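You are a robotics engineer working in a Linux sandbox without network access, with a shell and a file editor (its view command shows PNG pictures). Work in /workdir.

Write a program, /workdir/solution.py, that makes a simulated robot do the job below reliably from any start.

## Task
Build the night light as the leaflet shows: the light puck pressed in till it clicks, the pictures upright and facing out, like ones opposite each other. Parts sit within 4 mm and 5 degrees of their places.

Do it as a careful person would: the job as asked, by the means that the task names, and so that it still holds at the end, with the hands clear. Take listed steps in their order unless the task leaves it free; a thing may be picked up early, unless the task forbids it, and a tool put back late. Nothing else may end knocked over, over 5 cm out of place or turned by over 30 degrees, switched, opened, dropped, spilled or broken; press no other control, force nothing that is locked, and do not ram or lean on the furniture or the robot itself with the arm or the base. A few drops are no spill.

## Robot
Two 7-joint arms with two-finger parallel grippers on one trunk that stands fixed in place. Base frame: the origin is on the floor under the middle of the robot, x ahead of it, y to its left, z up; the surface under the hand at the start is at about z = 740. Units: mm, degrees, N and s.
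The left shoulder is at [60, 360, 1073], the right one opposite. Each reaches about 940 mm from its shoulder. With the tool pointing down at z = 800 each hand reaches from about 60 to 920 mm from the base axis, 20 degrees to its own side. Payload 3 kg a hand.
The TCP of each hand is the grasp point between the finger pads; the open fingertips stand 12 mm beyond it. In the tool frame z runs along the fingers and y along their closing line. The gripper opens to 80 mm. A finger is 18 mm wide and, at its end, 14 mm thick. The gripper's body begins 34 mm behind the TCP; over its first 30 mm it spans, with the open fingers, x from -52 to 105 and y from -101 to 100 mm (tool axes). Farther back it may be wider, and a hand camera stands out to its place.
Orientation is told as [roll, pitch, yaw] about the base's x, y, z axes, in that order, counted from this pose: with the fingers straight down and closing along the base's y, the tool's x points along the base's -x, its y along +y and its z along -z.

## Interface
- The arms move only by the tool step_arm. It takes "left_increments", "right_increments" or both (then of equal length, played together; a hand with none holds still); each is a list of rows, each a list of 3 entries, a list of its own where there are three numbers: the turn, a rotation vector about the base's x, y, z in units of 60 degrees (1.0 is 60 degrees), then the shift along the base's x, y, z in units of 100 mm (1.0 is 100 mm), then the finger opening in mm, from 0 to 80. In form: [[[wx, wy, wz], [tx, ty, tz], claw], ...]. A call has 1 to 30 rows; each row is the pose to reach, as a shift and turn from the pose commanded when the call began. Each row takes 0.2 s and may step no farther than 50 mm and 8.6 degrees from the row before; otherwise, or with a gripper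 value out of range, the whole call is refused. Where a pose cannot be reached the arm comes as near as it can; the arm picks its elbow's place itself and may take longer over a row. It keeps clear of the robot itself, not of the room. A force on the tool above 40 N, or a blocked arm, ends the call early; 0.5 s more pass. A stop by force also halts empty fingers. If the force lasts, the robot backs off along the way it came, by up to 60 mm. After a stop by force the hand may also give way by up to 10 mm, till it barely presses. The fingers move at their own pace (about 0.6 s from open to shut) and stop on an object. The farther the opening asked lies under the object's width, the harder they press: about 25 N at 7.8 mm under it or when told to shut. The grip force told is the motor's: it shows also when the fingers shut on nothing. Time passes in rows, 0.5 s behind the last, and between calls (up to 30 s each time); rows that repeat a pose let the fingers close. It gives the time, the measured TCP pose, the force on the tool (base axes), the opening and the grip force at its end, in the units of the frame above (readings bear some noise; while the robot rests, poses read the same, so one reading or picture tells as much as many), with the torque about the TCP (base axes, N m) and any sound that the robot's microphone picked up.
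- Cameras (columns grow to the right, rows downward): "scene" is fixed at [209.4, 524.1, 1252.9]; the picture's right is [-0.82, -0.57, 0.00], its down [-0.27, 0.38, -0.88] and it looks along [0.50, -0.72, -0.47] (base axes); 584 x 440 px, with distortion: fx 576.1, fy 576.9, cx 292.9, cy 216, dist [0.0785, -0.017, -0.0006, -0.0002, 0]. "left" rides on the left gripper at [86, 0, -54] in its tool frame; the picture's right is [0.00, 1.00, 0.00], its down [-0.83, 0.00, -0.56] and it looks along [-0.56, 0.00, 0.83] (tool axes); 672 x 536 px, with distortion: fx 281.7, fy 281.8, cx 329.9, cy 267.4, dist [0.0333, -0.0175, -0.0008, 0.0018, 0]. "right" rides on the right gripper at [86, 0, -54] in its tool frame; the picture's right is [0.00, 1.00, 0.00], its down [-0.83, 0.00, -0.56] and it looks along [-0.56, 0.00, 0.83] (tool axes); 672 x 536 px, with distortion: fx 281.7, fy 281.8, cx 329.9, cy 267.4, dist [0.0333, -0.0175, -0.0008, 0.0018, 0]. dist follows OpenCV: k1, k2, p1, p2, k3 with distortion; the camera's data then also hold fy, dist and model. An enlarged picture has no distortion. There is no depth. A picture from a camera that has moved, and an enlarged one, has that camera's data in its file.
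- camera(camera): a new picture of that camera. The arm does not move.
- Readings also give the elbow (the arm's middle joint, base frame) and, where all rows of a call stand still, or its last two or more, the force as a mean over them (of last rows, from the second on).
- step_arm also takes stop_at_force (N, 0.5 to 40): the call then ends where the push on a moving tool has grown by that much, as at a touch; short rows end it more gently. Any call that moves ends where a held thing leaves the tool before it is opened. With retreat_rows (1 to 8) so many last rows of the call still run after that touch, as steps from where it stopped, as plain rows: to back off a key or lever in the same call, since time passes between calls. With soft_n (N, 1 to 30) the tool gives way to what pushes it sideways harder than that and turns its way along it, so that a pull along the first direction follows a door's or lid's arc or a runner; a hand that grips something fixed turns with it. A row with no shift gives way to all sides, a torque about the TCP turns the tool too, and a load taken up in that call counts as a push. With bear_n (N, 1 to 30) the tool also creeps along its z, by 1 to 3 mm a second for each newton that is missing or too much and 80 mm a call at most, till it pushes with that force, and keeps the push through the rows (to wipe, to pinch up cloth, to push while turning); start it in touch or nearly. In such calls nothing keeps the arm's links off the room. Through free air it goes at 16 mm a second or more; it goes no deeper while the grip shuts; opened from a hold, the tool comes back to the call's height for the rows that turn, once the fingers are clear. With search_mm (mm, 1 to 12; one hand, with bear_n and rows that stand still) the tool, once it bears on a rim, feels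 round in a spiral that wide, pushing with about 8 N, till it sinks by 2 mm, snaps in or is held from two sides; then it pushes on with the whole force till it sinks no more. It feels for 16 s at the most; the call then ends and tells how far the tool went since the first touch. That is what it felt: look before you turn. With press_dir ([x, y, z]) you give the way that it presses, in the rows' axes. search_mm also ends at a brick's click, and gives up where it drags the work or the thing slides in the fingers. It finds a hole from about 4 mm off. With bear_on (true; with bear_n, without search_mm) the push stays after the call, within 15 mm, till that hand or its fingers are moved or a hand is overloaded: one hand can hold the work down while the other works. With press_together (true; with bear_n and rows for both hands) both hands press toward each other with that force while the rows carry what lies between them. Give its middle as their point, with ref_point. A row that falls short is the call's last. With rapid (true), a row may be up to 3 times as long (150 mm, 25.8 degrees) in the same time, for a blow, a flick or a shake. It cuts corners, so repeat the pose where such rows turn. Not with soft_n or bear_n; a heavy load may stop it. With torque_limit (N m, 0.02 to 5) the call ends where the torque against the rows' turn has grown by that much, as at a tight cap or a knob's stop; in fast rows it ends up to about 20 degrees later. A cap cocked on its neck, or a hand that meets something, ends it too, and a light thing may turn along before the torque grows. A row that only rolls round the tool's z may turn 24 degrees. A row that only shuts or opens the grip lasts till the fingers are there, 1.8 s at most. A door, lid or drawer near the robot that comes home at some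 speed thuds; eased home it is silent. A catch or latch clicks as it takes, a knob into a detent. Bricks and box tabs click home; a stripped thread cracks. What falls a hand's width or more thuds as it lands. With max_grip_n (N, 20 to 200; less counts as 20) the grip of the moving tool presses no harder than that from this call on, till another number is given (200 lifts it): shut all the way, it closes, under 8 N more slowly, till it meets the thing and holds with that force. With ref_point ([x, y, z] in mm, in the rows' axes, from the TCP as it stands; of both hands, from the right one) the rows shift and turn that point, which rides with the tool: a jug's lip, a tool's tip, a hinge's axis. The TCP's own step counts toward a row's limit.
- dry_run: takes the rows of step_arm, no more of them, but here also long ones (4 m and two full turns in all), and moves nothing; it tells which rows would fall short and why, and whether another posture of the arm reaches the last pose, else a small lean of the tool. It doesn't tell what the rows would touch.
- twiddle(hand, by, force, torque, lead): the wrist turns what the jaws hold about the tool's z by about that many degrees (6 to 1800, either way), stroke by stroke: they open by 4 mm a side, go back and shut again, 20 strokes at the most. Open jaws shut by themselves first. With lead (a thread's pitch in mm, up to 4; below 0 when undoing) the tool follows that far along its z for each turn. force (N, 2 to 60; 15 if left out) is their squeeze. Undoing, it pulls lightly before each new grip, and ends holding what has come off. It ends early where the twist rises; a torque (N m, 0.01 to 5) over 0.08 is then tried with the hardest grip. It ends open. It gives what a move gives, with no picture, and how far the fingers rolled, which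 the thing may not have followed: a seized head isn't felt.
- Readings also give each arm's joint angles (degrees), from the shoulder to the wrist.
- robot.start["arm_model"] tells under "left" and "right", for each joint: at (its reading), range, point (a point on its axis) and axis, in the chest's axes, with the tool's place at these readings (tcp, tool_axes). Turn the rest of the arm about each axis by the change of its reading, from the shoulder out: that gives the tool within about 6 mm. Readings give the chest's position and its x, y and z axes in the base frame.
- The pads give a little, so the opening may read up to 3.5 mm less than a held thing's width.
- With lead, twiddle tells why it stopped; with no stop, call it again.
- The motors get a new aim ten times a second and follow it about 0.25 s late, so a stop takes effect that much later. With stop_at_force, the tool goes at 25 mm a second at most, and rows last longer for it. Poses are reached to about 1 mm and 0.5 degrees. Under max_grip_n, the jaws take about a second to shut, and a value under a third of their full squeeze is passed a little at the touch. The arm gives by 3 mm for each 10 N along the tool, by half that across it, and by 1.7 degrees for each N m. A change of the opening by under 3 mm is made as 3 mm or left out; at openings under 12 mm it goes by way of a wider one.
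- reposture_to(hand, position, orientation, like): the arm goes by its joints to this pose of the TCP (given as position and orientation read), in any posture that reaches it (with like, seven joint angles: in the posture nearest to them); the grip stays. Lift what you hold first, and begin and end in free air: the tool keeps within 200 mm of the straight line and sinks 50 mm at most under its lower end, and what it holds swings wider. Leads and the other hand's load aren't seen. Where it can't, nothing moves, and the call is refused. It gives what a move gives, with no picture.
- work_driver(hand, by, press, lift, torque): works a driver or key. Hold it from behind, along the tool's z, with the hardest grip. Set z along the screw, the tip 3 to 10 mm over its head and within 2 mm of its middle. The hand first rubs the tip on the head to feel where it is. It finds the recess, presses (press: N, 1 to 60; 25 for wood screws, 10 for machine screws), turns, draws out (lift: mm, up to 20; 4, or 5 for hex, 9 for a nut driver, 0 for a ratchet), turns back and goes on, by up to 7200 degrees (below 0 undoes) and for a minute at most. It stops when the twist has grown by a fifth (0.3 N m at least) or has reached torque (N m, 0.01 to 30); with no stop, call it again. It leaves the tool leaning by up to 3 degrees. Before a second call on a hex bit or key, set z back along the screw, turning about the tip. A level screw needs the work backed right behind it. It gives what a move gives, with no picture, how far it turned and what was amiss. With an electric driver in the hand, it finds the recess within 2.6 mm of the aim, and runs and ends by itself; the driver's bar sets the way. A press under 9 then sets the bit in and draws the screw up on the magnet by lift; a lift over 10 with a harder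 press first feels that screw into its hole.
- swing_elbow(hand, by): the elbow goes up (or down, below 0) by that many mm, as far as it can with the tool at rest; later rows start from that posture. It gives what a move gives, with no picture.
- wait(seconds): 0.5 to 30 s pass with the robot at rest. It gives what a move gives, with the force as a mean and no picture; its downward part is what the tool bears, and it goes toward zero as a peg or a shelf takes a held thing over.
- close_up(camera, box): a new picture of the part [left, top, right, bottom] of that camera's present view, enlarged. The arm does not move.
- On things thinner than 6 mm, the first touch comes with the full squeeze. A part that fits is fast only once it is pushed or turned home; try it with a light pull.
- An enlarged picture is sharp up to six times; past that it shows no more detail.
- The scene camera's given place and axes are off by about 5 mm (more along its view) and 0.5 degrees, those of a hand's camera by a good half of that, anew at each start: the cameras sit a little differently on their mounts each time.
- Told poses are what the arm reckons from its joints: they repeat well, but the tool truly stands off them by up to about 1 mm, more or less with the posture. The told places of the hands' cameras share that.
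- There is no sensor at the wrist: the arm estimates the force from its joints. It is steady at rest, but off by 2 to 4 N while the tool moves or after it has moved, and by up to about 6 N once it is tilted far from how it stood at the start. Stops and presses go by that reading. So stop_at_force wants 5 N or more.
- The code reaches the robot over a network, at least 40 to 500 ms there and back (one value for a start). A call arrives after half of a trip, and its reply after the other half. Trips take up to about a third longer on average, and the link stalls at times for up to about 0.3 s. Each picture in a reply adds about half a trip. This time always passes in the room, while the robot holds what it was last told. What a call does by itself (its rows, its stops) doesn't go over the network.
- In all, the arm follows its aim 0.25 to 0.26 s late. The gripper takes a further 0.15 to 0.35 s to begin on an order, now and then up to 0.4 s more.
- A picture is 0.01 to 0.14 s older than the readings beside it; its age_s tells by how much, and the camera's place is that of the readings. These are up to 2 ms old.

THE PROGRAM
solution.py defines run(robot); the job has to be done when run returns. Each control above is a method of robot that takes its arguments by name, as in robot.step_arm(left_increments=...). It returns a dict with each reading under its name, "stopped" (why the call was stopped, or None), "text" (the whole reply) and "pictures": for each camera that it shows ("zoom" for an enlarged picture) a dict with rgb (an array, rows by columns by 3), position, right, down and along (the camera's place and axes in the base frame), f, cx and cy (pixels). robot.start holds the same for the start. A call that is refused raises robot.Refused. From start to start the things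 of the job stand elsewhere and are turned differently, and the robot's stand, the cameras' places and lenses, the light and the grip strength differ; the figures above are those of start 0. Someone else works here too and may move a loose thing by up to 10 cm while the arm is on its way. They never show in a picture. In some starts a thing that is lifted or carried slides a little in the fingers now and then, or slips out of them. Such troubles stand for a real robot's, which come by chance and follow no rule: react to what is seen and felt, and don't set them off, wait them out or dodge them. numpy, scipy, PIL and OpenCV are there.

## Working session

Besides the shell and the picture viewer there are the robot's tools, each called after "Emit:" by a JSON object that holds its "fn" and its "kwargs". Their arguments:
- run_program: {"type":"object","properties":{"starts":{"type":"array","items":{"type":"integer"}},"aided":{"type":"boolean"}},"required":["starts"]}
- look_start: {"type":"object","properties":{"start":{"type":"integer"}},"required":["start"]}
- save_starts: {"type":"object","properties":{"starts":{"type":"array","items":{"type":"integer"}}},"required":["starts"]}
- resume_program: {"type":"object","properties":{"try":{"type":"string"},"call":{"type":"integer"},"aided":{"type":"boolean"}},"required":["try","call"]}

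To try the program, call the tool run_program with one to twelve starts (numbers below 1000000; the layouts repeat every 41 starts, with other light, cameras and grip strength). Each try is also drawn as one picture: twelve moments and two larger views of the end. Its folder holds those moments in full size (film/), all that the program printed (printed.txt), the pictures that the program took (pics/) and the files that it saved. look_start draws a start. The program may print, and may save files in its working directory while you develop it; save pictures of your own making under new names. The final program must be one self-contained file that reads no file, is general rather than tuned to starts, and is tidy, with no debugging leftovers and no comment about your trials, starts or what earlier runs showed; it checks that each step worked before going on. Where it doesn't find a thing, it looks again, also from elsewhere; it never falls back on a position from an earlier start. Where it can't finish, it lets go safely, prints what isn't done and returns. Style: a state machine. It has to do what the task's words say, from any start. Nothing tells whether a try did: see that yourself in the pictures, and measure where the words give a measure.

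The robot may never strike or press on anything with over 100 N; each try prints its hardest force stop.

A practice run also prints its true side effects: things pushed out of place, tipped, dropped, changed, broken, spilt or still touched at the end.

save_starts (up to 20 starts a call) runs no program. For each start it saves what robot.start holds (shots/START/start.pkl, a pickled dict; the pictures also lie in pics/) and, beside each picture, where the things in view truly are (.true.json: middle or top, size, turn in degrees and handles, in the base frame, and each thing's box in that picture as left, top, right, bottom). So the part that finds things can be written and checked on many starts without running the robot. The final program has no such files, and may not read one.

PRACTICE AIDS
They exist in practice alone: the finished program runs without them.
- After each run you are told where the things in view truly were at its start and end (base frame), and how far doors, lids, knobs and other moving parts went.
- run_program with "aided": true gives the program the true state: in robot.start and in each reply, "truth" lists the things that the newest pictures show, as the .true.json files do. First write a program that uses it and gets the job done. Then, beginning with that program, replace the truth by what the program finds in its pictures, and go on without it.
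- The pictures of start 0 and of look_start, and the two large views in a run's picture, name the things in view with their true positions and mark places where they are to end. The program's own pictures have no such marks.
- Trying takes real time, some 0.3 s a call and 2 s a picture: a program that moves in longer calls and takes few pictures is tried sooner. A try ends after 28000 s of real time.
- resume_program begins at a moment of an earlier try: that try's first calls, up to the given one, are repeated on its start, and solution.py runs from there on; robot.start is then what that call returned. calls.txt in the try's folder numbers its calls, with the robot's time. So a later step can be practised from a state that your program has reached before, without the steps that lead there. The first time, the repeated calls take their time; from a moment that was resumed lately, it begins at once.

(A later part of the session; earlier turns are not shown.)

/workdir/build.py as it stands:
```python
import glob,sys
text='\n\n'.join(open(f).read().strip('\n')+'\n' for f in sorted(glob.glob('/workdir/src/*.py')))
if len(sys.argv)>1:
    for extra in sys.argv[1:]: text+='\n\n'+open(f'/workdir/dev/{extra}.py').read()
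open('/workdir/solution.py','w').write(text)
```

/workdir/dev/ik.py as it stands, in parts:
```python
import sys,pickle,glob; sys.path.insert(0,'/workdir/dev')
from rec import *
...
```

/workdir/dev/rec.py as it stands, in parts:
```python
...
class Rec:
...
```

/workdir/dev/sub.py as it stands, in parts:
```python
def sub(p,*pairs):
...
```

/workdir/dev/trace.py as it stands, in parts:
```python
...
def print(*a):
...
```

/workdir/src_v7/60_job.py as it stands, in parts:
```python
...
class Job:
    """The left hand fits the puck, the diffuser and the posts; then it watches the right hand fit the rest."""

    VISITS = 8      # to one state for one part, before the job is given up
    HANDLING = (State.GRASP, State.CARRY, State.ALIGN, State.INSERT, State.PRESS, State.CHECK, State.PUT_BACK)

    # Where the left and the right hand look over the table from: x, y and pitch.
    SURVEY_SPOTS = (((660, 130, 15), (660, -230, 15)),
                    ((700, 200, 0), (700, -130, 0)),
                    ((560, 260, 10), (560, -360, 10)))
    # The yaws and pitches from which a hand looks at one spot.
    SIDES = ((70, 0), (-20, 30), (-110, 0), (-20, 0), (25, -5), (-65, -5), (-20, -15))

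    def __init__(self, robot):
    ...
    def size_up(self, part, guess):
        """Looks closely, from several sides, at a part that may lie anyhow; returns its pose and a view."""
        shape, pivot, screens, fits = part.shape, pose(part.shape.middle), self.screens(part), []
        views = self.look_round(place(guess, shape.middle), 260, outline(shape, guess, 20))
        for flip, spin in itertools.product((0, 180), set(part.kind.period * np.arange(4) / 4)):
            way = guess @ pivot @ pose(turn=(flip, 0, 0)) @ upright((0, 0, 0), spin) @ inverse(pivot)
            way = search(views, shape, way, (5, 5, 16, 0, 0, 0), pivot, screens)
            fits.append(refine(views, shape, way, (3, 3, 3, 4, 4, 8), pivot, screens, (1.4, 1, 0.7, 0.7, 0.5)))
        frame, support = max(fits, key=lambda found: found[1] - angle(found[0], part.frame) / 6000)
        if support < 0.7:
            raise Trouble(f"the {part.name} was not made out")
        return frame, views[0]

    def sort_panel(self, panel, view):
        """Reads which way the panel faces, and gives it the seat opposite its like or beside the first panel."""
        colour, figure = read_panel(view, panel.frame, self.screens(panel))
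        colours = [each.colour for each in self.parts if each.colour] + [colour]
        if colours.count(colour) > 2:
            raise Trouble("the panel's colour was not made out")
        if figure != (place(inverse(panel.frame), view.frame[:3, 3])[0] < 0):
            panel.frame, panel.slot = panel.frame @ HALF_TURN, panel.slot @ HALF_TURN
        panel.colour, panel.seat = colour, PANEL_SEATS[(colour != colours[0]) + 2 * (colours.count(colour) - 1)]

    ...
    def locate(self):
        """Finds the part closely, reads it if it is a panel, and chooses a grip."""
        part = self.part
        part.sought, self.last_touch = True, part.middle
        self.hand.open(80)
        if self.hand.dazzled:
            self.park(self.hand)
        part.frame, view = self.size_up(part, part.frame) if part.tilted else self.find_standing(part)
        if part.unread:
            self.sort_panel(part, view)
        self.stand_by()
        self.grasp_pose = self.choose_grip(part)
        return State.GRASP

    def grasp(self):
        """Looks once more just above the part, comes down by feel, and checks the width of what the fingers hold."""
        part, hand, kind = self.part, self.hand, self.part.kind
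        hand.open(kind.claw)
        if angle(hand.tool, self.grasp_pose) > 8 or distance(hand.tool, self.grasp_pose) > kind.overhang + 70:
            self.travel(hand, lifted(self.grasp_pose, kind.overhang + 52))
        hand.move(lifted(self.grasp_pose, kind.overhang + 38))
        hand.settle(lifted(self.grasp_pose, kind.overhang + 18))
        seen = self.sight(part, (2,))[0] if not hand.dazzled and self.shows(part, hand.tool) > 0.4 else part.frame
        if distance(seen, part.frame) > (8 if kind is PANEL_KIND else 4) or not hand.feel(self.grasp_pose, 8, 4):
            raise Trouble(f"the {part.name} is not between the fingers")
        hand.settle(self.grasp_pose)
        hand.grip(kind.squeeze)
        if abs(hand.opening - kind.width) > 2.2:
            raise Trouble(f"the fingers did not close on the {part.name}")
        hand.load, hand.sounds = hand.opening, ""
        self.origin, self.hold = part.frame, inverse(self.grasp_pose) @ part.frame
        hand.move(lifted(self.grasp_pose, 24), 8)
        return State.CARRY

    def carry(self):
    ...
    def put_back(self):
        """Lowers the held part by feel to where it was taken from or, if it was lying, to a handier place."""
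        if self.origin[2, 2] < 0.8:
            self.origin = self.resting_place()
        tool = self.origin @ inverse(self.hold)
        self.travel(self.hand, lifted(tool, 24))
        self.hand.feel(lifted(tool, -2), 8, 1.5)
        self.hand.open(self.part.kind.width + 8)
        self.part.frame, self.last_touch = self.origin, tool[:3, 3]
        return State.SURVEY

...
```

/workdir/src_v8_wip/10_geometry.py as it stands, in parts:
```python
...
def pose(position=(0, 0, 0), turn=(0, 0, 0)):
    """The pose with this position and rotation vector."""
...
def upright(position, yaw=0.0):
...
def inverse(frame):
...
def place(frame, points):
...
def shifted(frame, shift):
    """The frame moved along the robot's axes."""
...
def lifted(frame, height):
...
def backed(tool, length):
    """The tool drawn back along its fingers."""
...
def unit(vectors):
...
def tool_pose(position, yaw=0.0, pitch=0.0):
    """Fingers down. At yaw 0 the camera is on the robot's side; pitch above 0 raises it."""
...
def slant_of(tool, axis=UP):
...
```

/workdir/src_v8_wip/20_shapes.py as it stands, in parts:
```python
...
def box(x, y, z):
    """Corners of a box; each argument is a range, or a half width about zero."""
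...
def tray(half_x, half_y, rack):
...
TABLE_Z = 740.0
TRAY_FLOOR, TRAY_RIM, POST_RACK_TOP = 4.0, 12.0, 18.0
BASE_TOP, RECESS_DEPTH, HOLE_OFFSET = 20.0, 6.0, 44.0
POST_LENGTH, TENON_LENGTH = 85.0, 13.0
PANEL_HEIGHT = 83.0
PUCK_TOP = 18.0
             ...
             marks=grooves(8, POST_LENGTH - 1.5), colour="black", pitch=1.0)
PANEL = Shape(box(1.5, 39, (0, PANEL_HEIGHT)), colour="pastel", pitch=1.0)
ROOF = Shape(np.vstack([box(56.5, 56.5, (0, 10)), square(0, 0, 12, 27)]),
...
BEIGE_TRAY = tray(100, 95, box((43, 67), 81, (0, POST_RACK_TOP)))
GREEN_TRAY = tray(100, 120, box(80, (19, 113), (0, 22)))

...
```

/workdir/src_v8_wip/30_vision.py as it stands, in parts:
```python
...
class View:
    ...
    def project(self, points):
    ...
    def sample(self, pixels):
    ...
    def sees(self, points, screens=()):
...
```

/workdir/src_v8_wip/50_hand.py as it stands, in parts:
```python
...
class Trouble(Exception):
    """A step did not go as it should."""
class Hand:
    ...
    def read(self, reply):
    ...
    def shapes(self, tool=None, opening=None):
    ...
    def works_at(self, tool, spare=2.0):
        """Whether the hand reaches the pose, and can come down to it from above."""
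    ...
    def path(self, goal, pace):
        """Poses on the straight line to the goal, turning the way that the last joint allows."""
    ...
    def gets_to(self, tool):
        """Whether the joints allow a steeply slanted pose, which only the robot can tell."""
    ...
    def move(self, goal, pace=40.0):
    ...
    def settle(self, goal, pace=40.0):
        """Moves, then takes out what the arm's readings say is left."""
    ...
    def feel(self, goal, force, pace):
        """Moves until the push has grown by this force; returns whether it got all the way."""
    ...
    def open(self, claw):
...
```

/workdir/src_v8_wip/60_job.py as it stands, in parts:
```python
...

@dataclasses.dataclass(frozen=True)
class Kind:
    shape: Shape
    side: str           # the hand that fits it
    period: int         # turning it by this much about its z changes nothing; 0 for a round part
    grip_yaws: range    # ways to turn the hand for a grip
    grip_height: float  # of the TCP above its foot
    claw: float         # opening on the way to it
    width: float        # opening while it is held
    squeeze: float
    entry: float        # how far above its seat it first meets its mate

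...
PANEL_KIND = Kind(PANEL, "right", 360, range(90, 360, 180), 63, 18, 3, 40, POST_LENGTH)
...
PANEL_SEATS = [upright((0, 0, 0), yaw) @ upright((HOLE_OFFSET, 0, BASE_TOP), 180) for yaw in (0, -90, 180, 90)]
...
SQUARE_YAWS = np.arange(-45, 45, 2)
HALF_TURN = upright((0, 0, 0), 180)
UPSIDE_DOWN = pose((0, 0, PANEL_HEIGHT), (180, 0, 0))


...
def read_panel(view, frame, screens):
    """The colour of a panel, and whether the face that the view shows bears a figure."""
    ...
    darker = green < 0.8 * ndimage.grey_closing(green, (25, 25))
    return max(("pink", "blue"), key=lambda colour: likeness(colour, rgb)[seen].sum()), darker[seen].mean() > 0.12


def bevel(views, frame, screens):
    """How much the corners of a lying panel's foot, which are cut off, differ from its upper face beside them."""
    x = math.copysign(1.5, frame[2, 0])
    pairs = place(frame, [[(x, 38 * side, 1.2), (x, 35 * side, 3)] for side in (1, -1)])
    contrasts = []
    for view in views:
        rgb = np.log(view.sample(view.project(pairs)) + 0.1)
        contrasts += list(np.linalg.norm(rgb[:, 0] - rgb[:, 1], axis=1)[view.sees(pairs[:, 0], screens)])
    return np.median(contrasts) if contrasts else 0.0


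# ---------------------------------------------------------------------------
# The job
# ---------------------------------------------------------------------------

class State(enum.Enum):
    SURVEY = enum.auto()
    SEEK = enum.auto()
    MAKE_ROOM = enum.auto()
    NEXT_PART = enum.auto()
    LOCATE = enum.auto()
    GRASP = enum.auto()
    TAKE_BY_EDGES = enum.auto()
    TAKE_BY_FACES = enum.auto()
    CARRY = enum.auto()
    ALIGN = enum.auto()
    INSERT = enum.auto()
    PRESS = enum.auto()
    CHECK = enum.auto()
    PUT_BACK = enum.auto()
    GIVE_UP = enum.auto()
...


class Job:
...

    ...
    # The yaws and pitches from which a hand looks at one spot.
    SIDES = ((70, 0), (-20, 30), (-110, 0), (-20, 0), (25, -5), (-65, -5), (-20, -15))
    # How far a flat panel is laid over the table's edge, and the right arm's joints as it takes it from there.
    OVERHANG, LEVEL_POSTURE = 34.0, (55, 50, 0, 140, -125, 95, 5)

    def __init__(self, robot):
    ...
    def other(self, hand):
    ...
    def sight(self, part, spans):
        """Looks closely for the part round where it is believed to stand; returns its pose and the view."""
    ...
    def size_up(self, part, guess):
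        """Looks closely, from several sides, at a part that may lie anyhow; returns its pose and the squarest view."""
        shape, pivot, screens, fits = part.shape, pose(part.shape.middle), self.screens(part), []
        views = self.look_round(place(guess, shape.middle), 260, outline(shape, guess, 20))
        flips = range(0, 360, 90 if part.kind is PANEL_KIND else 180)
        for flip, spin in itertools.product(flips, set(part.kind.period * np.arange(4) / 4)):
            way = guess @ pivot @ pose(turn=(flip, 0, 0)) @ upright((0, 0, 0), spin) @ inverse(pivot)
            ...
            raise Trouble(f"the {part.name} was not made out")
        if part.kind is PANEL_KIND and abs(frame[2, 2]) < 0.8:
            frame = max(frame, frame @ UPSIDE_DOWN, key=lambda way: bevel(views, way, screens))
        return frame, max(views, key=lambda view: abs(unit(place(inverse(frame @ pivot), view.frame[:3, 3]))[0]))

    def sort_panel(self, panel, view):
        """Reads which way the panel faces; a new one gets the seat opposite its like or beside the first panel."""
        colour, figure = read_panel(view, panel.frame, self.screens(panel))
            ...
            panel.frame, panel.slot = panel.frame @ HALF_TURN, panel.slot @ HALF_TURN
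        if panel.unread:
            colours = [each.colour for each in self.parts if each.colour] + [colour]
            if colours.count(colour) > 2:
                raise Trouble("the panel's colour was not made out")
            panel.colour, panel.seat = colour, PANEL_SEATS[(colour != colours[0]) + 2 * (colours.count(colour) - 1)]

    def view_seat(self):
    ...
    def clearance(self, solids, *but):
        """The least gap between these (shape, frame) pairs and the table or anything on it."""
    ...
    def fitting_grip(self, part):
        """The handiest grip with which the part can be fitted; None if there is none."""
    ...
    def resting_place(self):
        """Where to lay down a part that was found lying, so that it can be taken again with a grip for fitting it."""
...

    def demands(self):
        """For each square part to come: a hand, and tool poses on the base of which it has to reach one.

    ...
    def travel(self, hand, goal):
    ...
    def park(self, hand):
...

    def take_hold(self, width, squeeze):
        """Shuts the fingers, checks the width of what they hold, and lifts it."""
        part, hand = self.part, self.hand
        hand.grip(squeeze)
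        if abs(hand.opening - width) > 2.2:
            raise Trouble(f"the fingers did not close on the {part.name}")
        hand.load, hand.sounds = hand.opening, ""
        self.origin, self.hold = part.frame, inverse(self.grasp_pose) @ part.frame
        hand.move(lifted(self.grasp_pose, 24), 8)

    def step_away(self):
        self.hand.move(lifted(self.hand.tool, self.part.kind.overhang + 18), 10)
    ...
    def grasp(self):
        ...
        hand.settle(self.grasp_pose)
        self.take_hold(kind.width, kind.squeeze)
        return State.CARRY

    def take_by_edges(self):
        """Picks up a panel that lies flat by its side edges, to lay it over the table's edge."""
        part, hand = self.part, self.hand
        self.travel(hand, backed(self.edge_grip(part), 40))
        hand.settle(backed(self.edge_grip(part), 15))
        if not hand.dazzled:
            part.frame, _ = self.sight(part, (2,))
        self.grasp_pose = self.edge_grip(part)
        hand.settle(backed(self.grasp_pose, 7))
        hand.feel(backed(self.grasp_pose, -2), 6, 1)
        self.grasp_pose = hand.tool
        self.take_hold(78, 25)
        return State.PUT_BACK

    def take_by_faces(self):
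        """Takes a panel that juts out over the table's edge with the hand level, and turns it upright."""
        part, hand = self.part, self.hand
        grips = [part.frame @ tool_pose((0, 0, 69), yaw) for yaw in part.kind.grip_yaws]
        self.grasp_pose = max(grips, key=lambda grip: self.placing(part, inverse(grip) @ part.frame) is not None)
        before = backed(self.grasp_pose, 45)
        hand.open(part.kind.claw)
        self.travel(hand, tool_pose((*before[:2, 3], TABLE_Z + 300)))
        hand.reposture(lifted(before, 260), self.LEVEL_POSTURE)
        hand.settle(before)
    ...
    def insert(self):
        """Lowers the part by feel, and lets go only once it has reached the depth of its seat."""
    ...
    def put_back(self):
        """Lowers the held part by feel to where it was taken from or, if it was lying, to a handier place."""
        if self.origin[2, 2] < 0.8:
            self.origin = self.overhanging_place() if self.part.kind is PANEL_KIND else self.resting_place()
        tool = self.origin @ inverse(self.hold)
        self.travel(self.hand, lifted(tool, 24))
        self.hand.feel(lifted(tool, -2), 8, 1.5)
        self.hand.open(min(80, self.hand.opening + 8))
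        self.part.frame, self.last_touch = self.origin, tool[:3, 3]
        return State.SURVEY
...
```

View /workdir/pics/m7205.png

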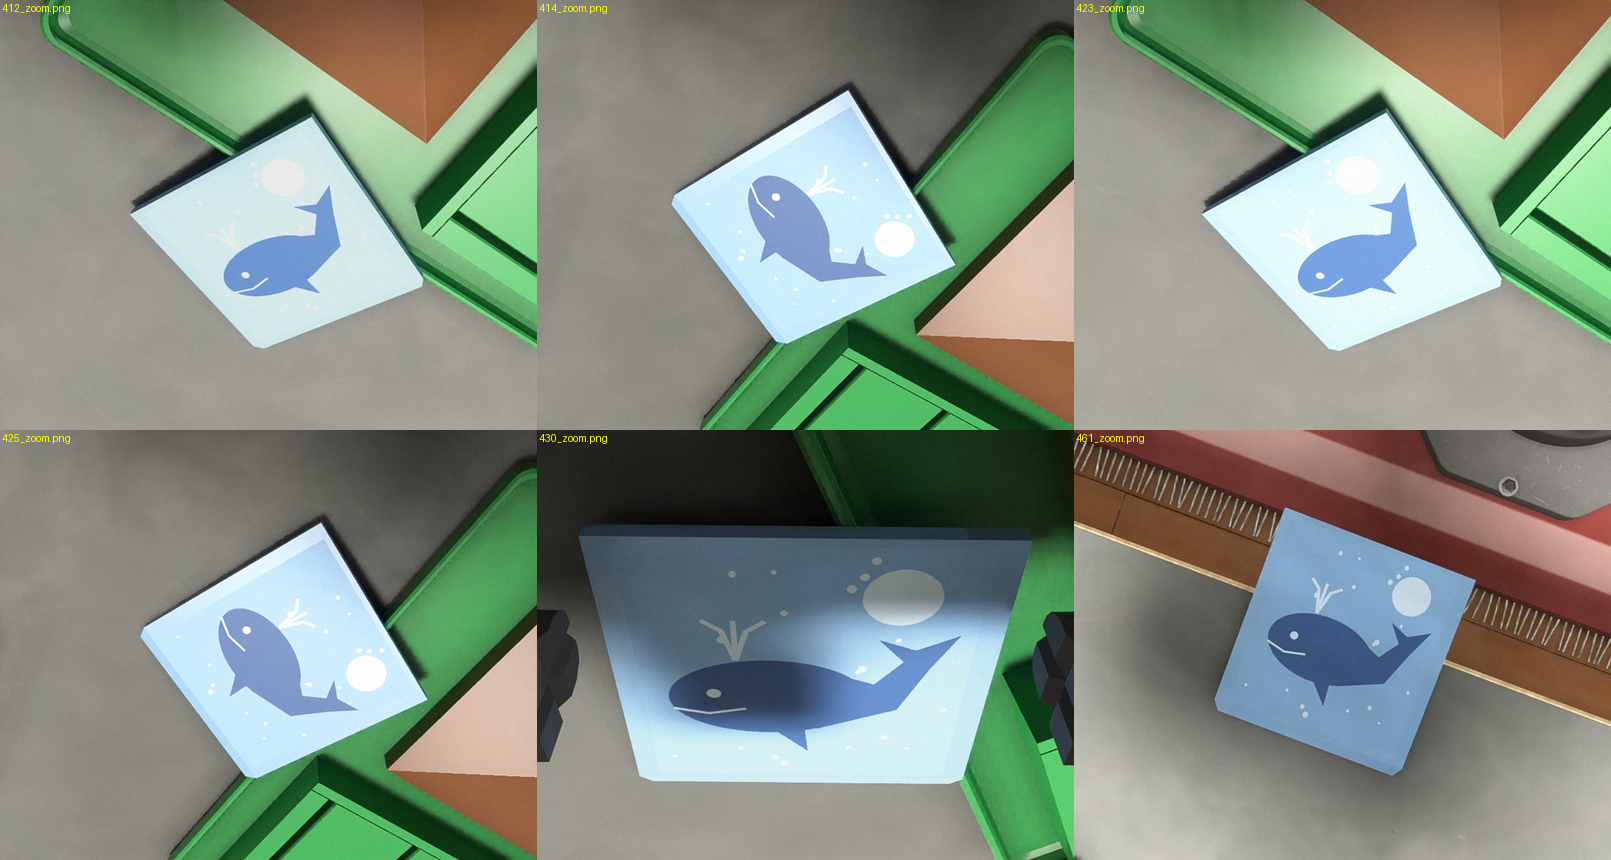

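```bash
cd /workdir; rm -rf src; cp -r src_v7 src; cp src_v8_wip/10_geometry.py src/
cat > /tmp/e.py <<'EOF'
import sys; sys.path.insert(0,'/workdir/dev')
from sub import sub
sub('src/20_shapes.py',
('TRAY_FLOOR, TRAY_RIM, POST_RACK_TOP = 4.0, 12.0, 18.0','TRAY_FLOOR, TRAY_RIM, POST_RACK_TOP, PANEL_RACK_TOP = 4.0, 12.0, 18.0, 22.0'),
('PANEL_HEIGHT = 83.0','PANEL_WIDTH, PANEL_HEIGHT = 78.0, 83.0'),
('box(1.5, 39, (0, PANEL_HEIGHT))','box(1.5, PANEL_WIDTH / 2, (0, PANEL_HEIGHT))'),
('box(80, (19, 113), (0, 22))','box(80, (19, 113), (0, PANEL_RACK_TOP))'))
sub('src/60_job.py',
('''HALF_TURN = upright((0, 0, 0), 180)
''','''HALF_TURN = upright((0, 0, 0), 180)
UPSIDE_DOWN = pose((0, 0, PANEL_HEIGHT), (180, 0, 0))
'''),
('''@dataclasses.dataclass(frozen=True)
class Handle:''','''@dataclasses.dataclass(frozen=True)
class Grip:
    """A way to take a fallen panel."""
    tool: np.ndarray
    approach: np.ndarray    # the direction from which the fingers come
    claw: float             # opening on the way to it
    width: float            # opening while it is held


@dataclasses.dataclass(frozen=True)
class Handle:'''),
('''darker[seen].mean() > 0.12

''','''darker[seen].mean() > 0.12


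def bevel(views, frame, screens):
    """How much the corners of a lying panel's foot, which are cut off, differ from its upper face beside them."""
    x = math.copysign(1.5, frame[2, 0])
    pairs = place(frame, [[(x, 38 * side, 1.2), (x, 35 * side, 3)] for side in (1, -1)])
    contrasts = []
    for view in views:
        rgb = np.log(view.sample(view.project(pairs)) + 0.1)
        contrasts += list(np.linalg.norm(rgb[:, 0] - rgb[:, 1], axis=1)[view.sees(pairs[:, 0], screens)])
    return np.median(contrasts) if contrasts else 0.0


def panel_grips(frame, pitches):
    """Grips on a panel by its faces, and by its side edges with the fingertips just beside its nearer face."""
    for pitch, flip in itertools.product(pitches, (0, 180)):
        sin, cos = abs(math.sin(math.radians(pitch))), abs(math.cos(math.radians(pitch)))
        tool = frame @ tool_pose(PANEL.middle, 90 + flip, pitch)
        yield Grip(backed(tool, (PANEL_WIDTH * sin + PANEL_HEIGHT * cos) / 2 - 20), -tool[:3, 2], 18, 3)
        for height in (70, 55, 41, 27, 12) if sin > 0.5 else ():
            tool = frame @ tool_pose((0, 0, height), flip, pitch)
            normal = frame[:3, 0] * -np.sign(tool[:3, 2] @ frame[:3, 0])
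            yield Grip(shifted(tool, normal * (2 + 12 * sin + 9 * cos)), normal, 80, PANEL_WIDTH)


def perches(rack, tilt):
    """Ways for a panel to rest on top of the rack, on its foot (tilt 0) or with its top toward the robot (90)."""
    for turn, x, spin in itertools.product((0, 30, -30, 60, -60, 90, 120), (-46, 0, 46), range(0, 360, 90)):
        frame = upright((x, 66, 0), turn) @ pose(turn=(0, -tilt, 0)) @ upright((0, 0, 0), spin) @ pose(-PANEL.middle)
        yield rack @ lifted(frame, PANEL_RACK_TOP - place(frame, PANEL.corners)[:, 2].min())

'''),
('''    GRASP = enum.auto()
''','''    GRASP = enum.auto()
    PICK_UP = enum.auto()
'''),
('''    HANDLING = (State.GRASP, State.CARRY, State.ALIGN, State.INSERT, State.PRESS, State.CHECK, State.PUT_BACK)
''','''    HANDLING = (State.GRASP, State.PICK_UP, State.CARRY, State.ALIGN, State.INSERT, State.PRESS, State.CHECK,
                State.PUT_BACK)
'''),
('''returns its pose and a view."""
        shape,''','''returns its pose and the squarest view."""
        shape,'''),
('''        for flip, spin in itertools.product((0, 180), set(''','''        flips = range(0, 360, 90 if part.kind is PANEL_KIND else 180)
        for flip, spin in itertools.product(flips, set('''),
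('''        return frame, views[0]
''','''        if part.kind is PANEL_KIND and abs(frame[2, 2]) < 0.8:
            frame = max(frame, frame @ UPSIDE_DOWN, key=lambda way: bevel(views, way, screens))
        return frame, max(views, key=lambda view: abs(unit(place(inverse(frame @ pivot), view.frame[:3, 3]))[0]))
'''),
('''faces, and gives it the seat opposite''','''faces; a new one gets the seat opposite'''),
('''        colours = [each.colour for each in self.parts if each.colour] + [colour]
        if colours.count(colour) > 2:
            raise Trouble("the panel's colour was not made out")
''',''),
('''        panel.colour, panel.seat = colour, PANEL_SEATS[(colour != colours[0]) + 2 * (colours.count(colour) - 1)]
''','''        if panel.unread:
            colours = [each.colour for each in self.parts if each.colour] + [colour]
            if colours.count(colour) > 2:
                raise Trouble("the panel's colour was not made out")
            panel.colour, panel.seat = colour, PANEL_SEATS[(colour != colours[0]) + 2 * (colours.count(colour) - 1)]
'''),
('''    def demands(self):''','''    def admits(self, tool, claw):
        """Whether the hand can come down to this pose, however slanted, with room round it."""
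        hand = self.hand
        return (slant_of(tool) < 56 and hand.works_at(tool)
                and all(self.clearance(hand.shapes(lifted(tool, rise), claw), self.part) > 2 for rise in (0, 25, 50))
                and hand.gets_to(tool))

    def rescue_grip(self, frame, pitches):
        """The first of the grips with these pitches that the hand can take on a panel that lies like this, or None."""
        return next((grip for grip in panel_grips(frame, pitches) if self.admits(grip.tool, grip.claw)), None)

    def perch(self):
        """Where to set down a fallen panel: on its foot if the grip allows it, else so that the next grip will."""
        part = self.part
        for frame in itertools.chain(perches(part.tray.frame, 0), perches(part.tray.frame, 90)):
            part.frame = frame
            if self.admits(frame @ inverse(self.hold), min(80, self.hand.opening + 8)):
                if (self.rescue_grip(frame, self.UPRIGHTING) if part.lying else self.fitting_grip(part)) is not None:
                    return frame
        return self.origin

    def demands(self):'''),
('''(-20, -15))
''','''(-20, -15))
    # Pitches of grips on a fallen panel: those with which it can be stood on its foot, and the others.
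    UPRIGHTING, SHIFTING = (0, -25, 25, -50, 50), (-90, 90, -70, 70, -110, 110, -130, 130, 180)
'''),
('''    def step_away(self):''','''    def take_hold(self, width, squeeze):
        """Shuts the fingers, checks the width of what they hold, and lifts it."""
        part, hand = self.part, self.hand
        hand.grip(squeeze)
        if abs(hand.opening - width) > 2.2:
            raise Trouble(f"the fingers did not close on the {part.name}")
        hand.load, hand.sounds = hand.opening, ""
        self.origin, self.hold = part.frame, inverse(self.grasp_pose) @ part.frame
        hand.move(lifted(self.grasp_pose, 24), 8)

    def step_away(self):'''),
('''        if part.unread:
            self.sort_panel(part, view)
''','''        if part.kind is PANEL_KIND and (part.unread or part.tilted):
            self.sort_panel(part, view)
            if part.tilted and self.fitting_grip(part) is None:
                return State.PICK_UP
'''),
('''        hand.grip(kind.squeeze)
        if abs(hand.opening - kind.width) > 2.2:
            raise Trouble(f"the fingers did not close on the {part.name}")
        hand.load, hand.sounds = hand.opening, ""
        self.origin, self.hold = part.frame, inverse(self.grasp_pose) @ part.frame
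        hand.move(lifted(self.grasp_pose, 24), 8)
        return State.CARRY
''','''        self.take_hold(kind.width, kind.squeeze)
        return State.CARRY

    def pick_up(self):
        """Takes a fallen panel in any way that there is room for, to set it on its rack."""
        part, hand = self.part, self.hand
        self.park(self.other(hand))
        grip = self.rescue_grip(part.frame, self.UPRIGHTING + self.SHIFTING)
        if grip is None:
            raise Trouble("there is no room for the fingers at the panel")
        self.hold = inverse(grip.tool) @ part.frame
        hand.open(grip.claw)
        self.travel(hand, shifted(grip.tool, 45 * grip.approach))
        if grip.width == PANEL_WIDTH:
            hand.settle(shifted(grip.tool, 12 * grip.approach))
            if not hand.dazzled:
                part.frame, _ = self.sight(part, (2,))
            tool = part.frame @ inverse(self.hold)
            hand.settle(shifted(tool, 4 * grip.approach))
            hand.feel(shifted(tool, -10 * grip.approach), 6, 1)
        elif not hand.feel(grip.tool, 8, 4):
            raise Trouble("the panel is not between the fingers")
        self.grasp_pose = hand.tool
        self.take_hold(grip.width, 25)
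        return State.PUT_BACK
'''),
('''        if self.origin[2, 2] < 0.8:
            self.origin = self.resting_place()
''','''        if self.part.kind is PANEL_KIND and self.origin[2, 2] < 0.99:
            self.origin = self.perch()
        elif self.origin[2, 2] < 0.8:
            self.origin = self.resting_place()
'''),
('''        self.hand.open(self.part.kind.width + 8)
        self.part.frame, self.last_touch''','''        self.hand.open(min(80, self.hand.opening + 8))
        self.part.frame, self.last_touch'''))
EOF
python3 /tmp/e.py && cat > dev/plan_rescue.py <<'EOF'
"""Offline: which grips and perches the planner finds for the dropped panels of recorded tries."""
import sys,time; sys.path.insert(0,'/workdir/dev')
from rec import *
import re
for run in sys.argv[1:]:
    r=Rec(run); j=r.job; txt=open(run+'/trace.txt').read()
    m=list(re.finditer(r'== pick_up|== take_by_edges|no way to get',txt))
    n=int(re.findall(r'== locate panel \[(\d+)\]',txt[:m[0].start()])[-1])
    T=r.log[n][2]['truth']; T0=[x for _,_,q in r.log for x in q.get('truth') or []]
    print(run,n,[ (x['name'],x['centre'],x.get('tilt')) for x in T if 'panel' in x['name']]); print([x for x in T if 'panel' in x['name'] and x.get('tilt',0)>5])
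EOF
python3 dev/plan_rescue.py runs/054_start7078 runs/054_start7203 | cut -c1-900
```

```text
runs/054_start7078 367 [('whale panel', [788.0, -234.0, 754.0], 107), ('jellyfish panel', [611.0, -58.0, 801.0], 0), ('jellyfish panel', [693.0, -86.0, 801.0], 0), ('whale panel', [639.0, -114.0, 801.0], 0)]
[{'name': 'whale panel', 'centre': [788.0, -234.0, 754.0], 'size': [78.0, 3.0, 83.0], 'yaw': -84.0, 'tilt': 107, 'foot_top_z': [740.0, 768.0]}]
runs/054_start7203 327 [('whale panel', [654.0, 2.0, 801.0], 0), ('jellyfish panel', [654.0, -246.0, 785.0], 0), ('jellyfish panel', [613.0, -76.0, 779.0], 90), ('whale panel', [674.0, -84.0, 801.0], 0)]
[{'name': 'jellyfish panel', 'centre': [613.0, -76.0, 779.0], 'size': [78.0, 3.0, 83.0], 'yaw': 12.0, 'tilt': 90, 'foot_top_z': [740.0, 818.0]}]
```

```bash
cd /workdir; cat dev/replay.py; python3 build.py trace flat && python3 -c "import solution" && rm -rf __pycache__
```

```text
"""replay.py RUN [draw]: runs the try's own solution.py (or the present one with 'new') on its recorded replies."""
import sys,pickle,glob,os,cv2,numpy as np,shutil
run=sys.argv[1].rstrip('/')
st,log=pickle.load(open(run+'/log.pkl','rb'))
files=sorted((f for f in glob.glob(run+'/pics/*.png') if '/000_' not in f),key=lambda f:int(f.split('/')[-1].split('_')[0]))
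def rgb(n,k): return cv2.imread(files.pop(0) if n else f'{run}/pics/000_{k}.png')[...,::-1].copy()
for k,p in st['pictures'].items(): p['rgb']=rgb(0,k)
class End(BaseException): pass
class R:
    start=st;n=0
    class Refused(Exception): pass
    def __getattr__(s,name):
        def call(**kw):
            if s.n>=len(log) or log[s.n][0]!=name: print('DIVERGED at',s.n+1,name); raise End
            r=dict(log[s.n][2]); s.n+=1
            r['pictures']={k:dict(p,rgb=rgb(s.n,k)) for k,p in r['pictures'].items()}
            return r
        return call
src='/workdir/solution.py' if 'new' in sys.argv else run+'/solution.py'
import types
m=types.ModuleType('sol');sys.modules['sol']=m;exec(compile(open(src).read(),src,'exec'),m.__dict__)
shutil.rmtree('/workdir/pics/fits',ignore_errors=True);os.makedirs('/workdir/pics/fits');m._CTX['draw']='/workdir/pics/fits'
try: m.run(R())
except End: pass
```

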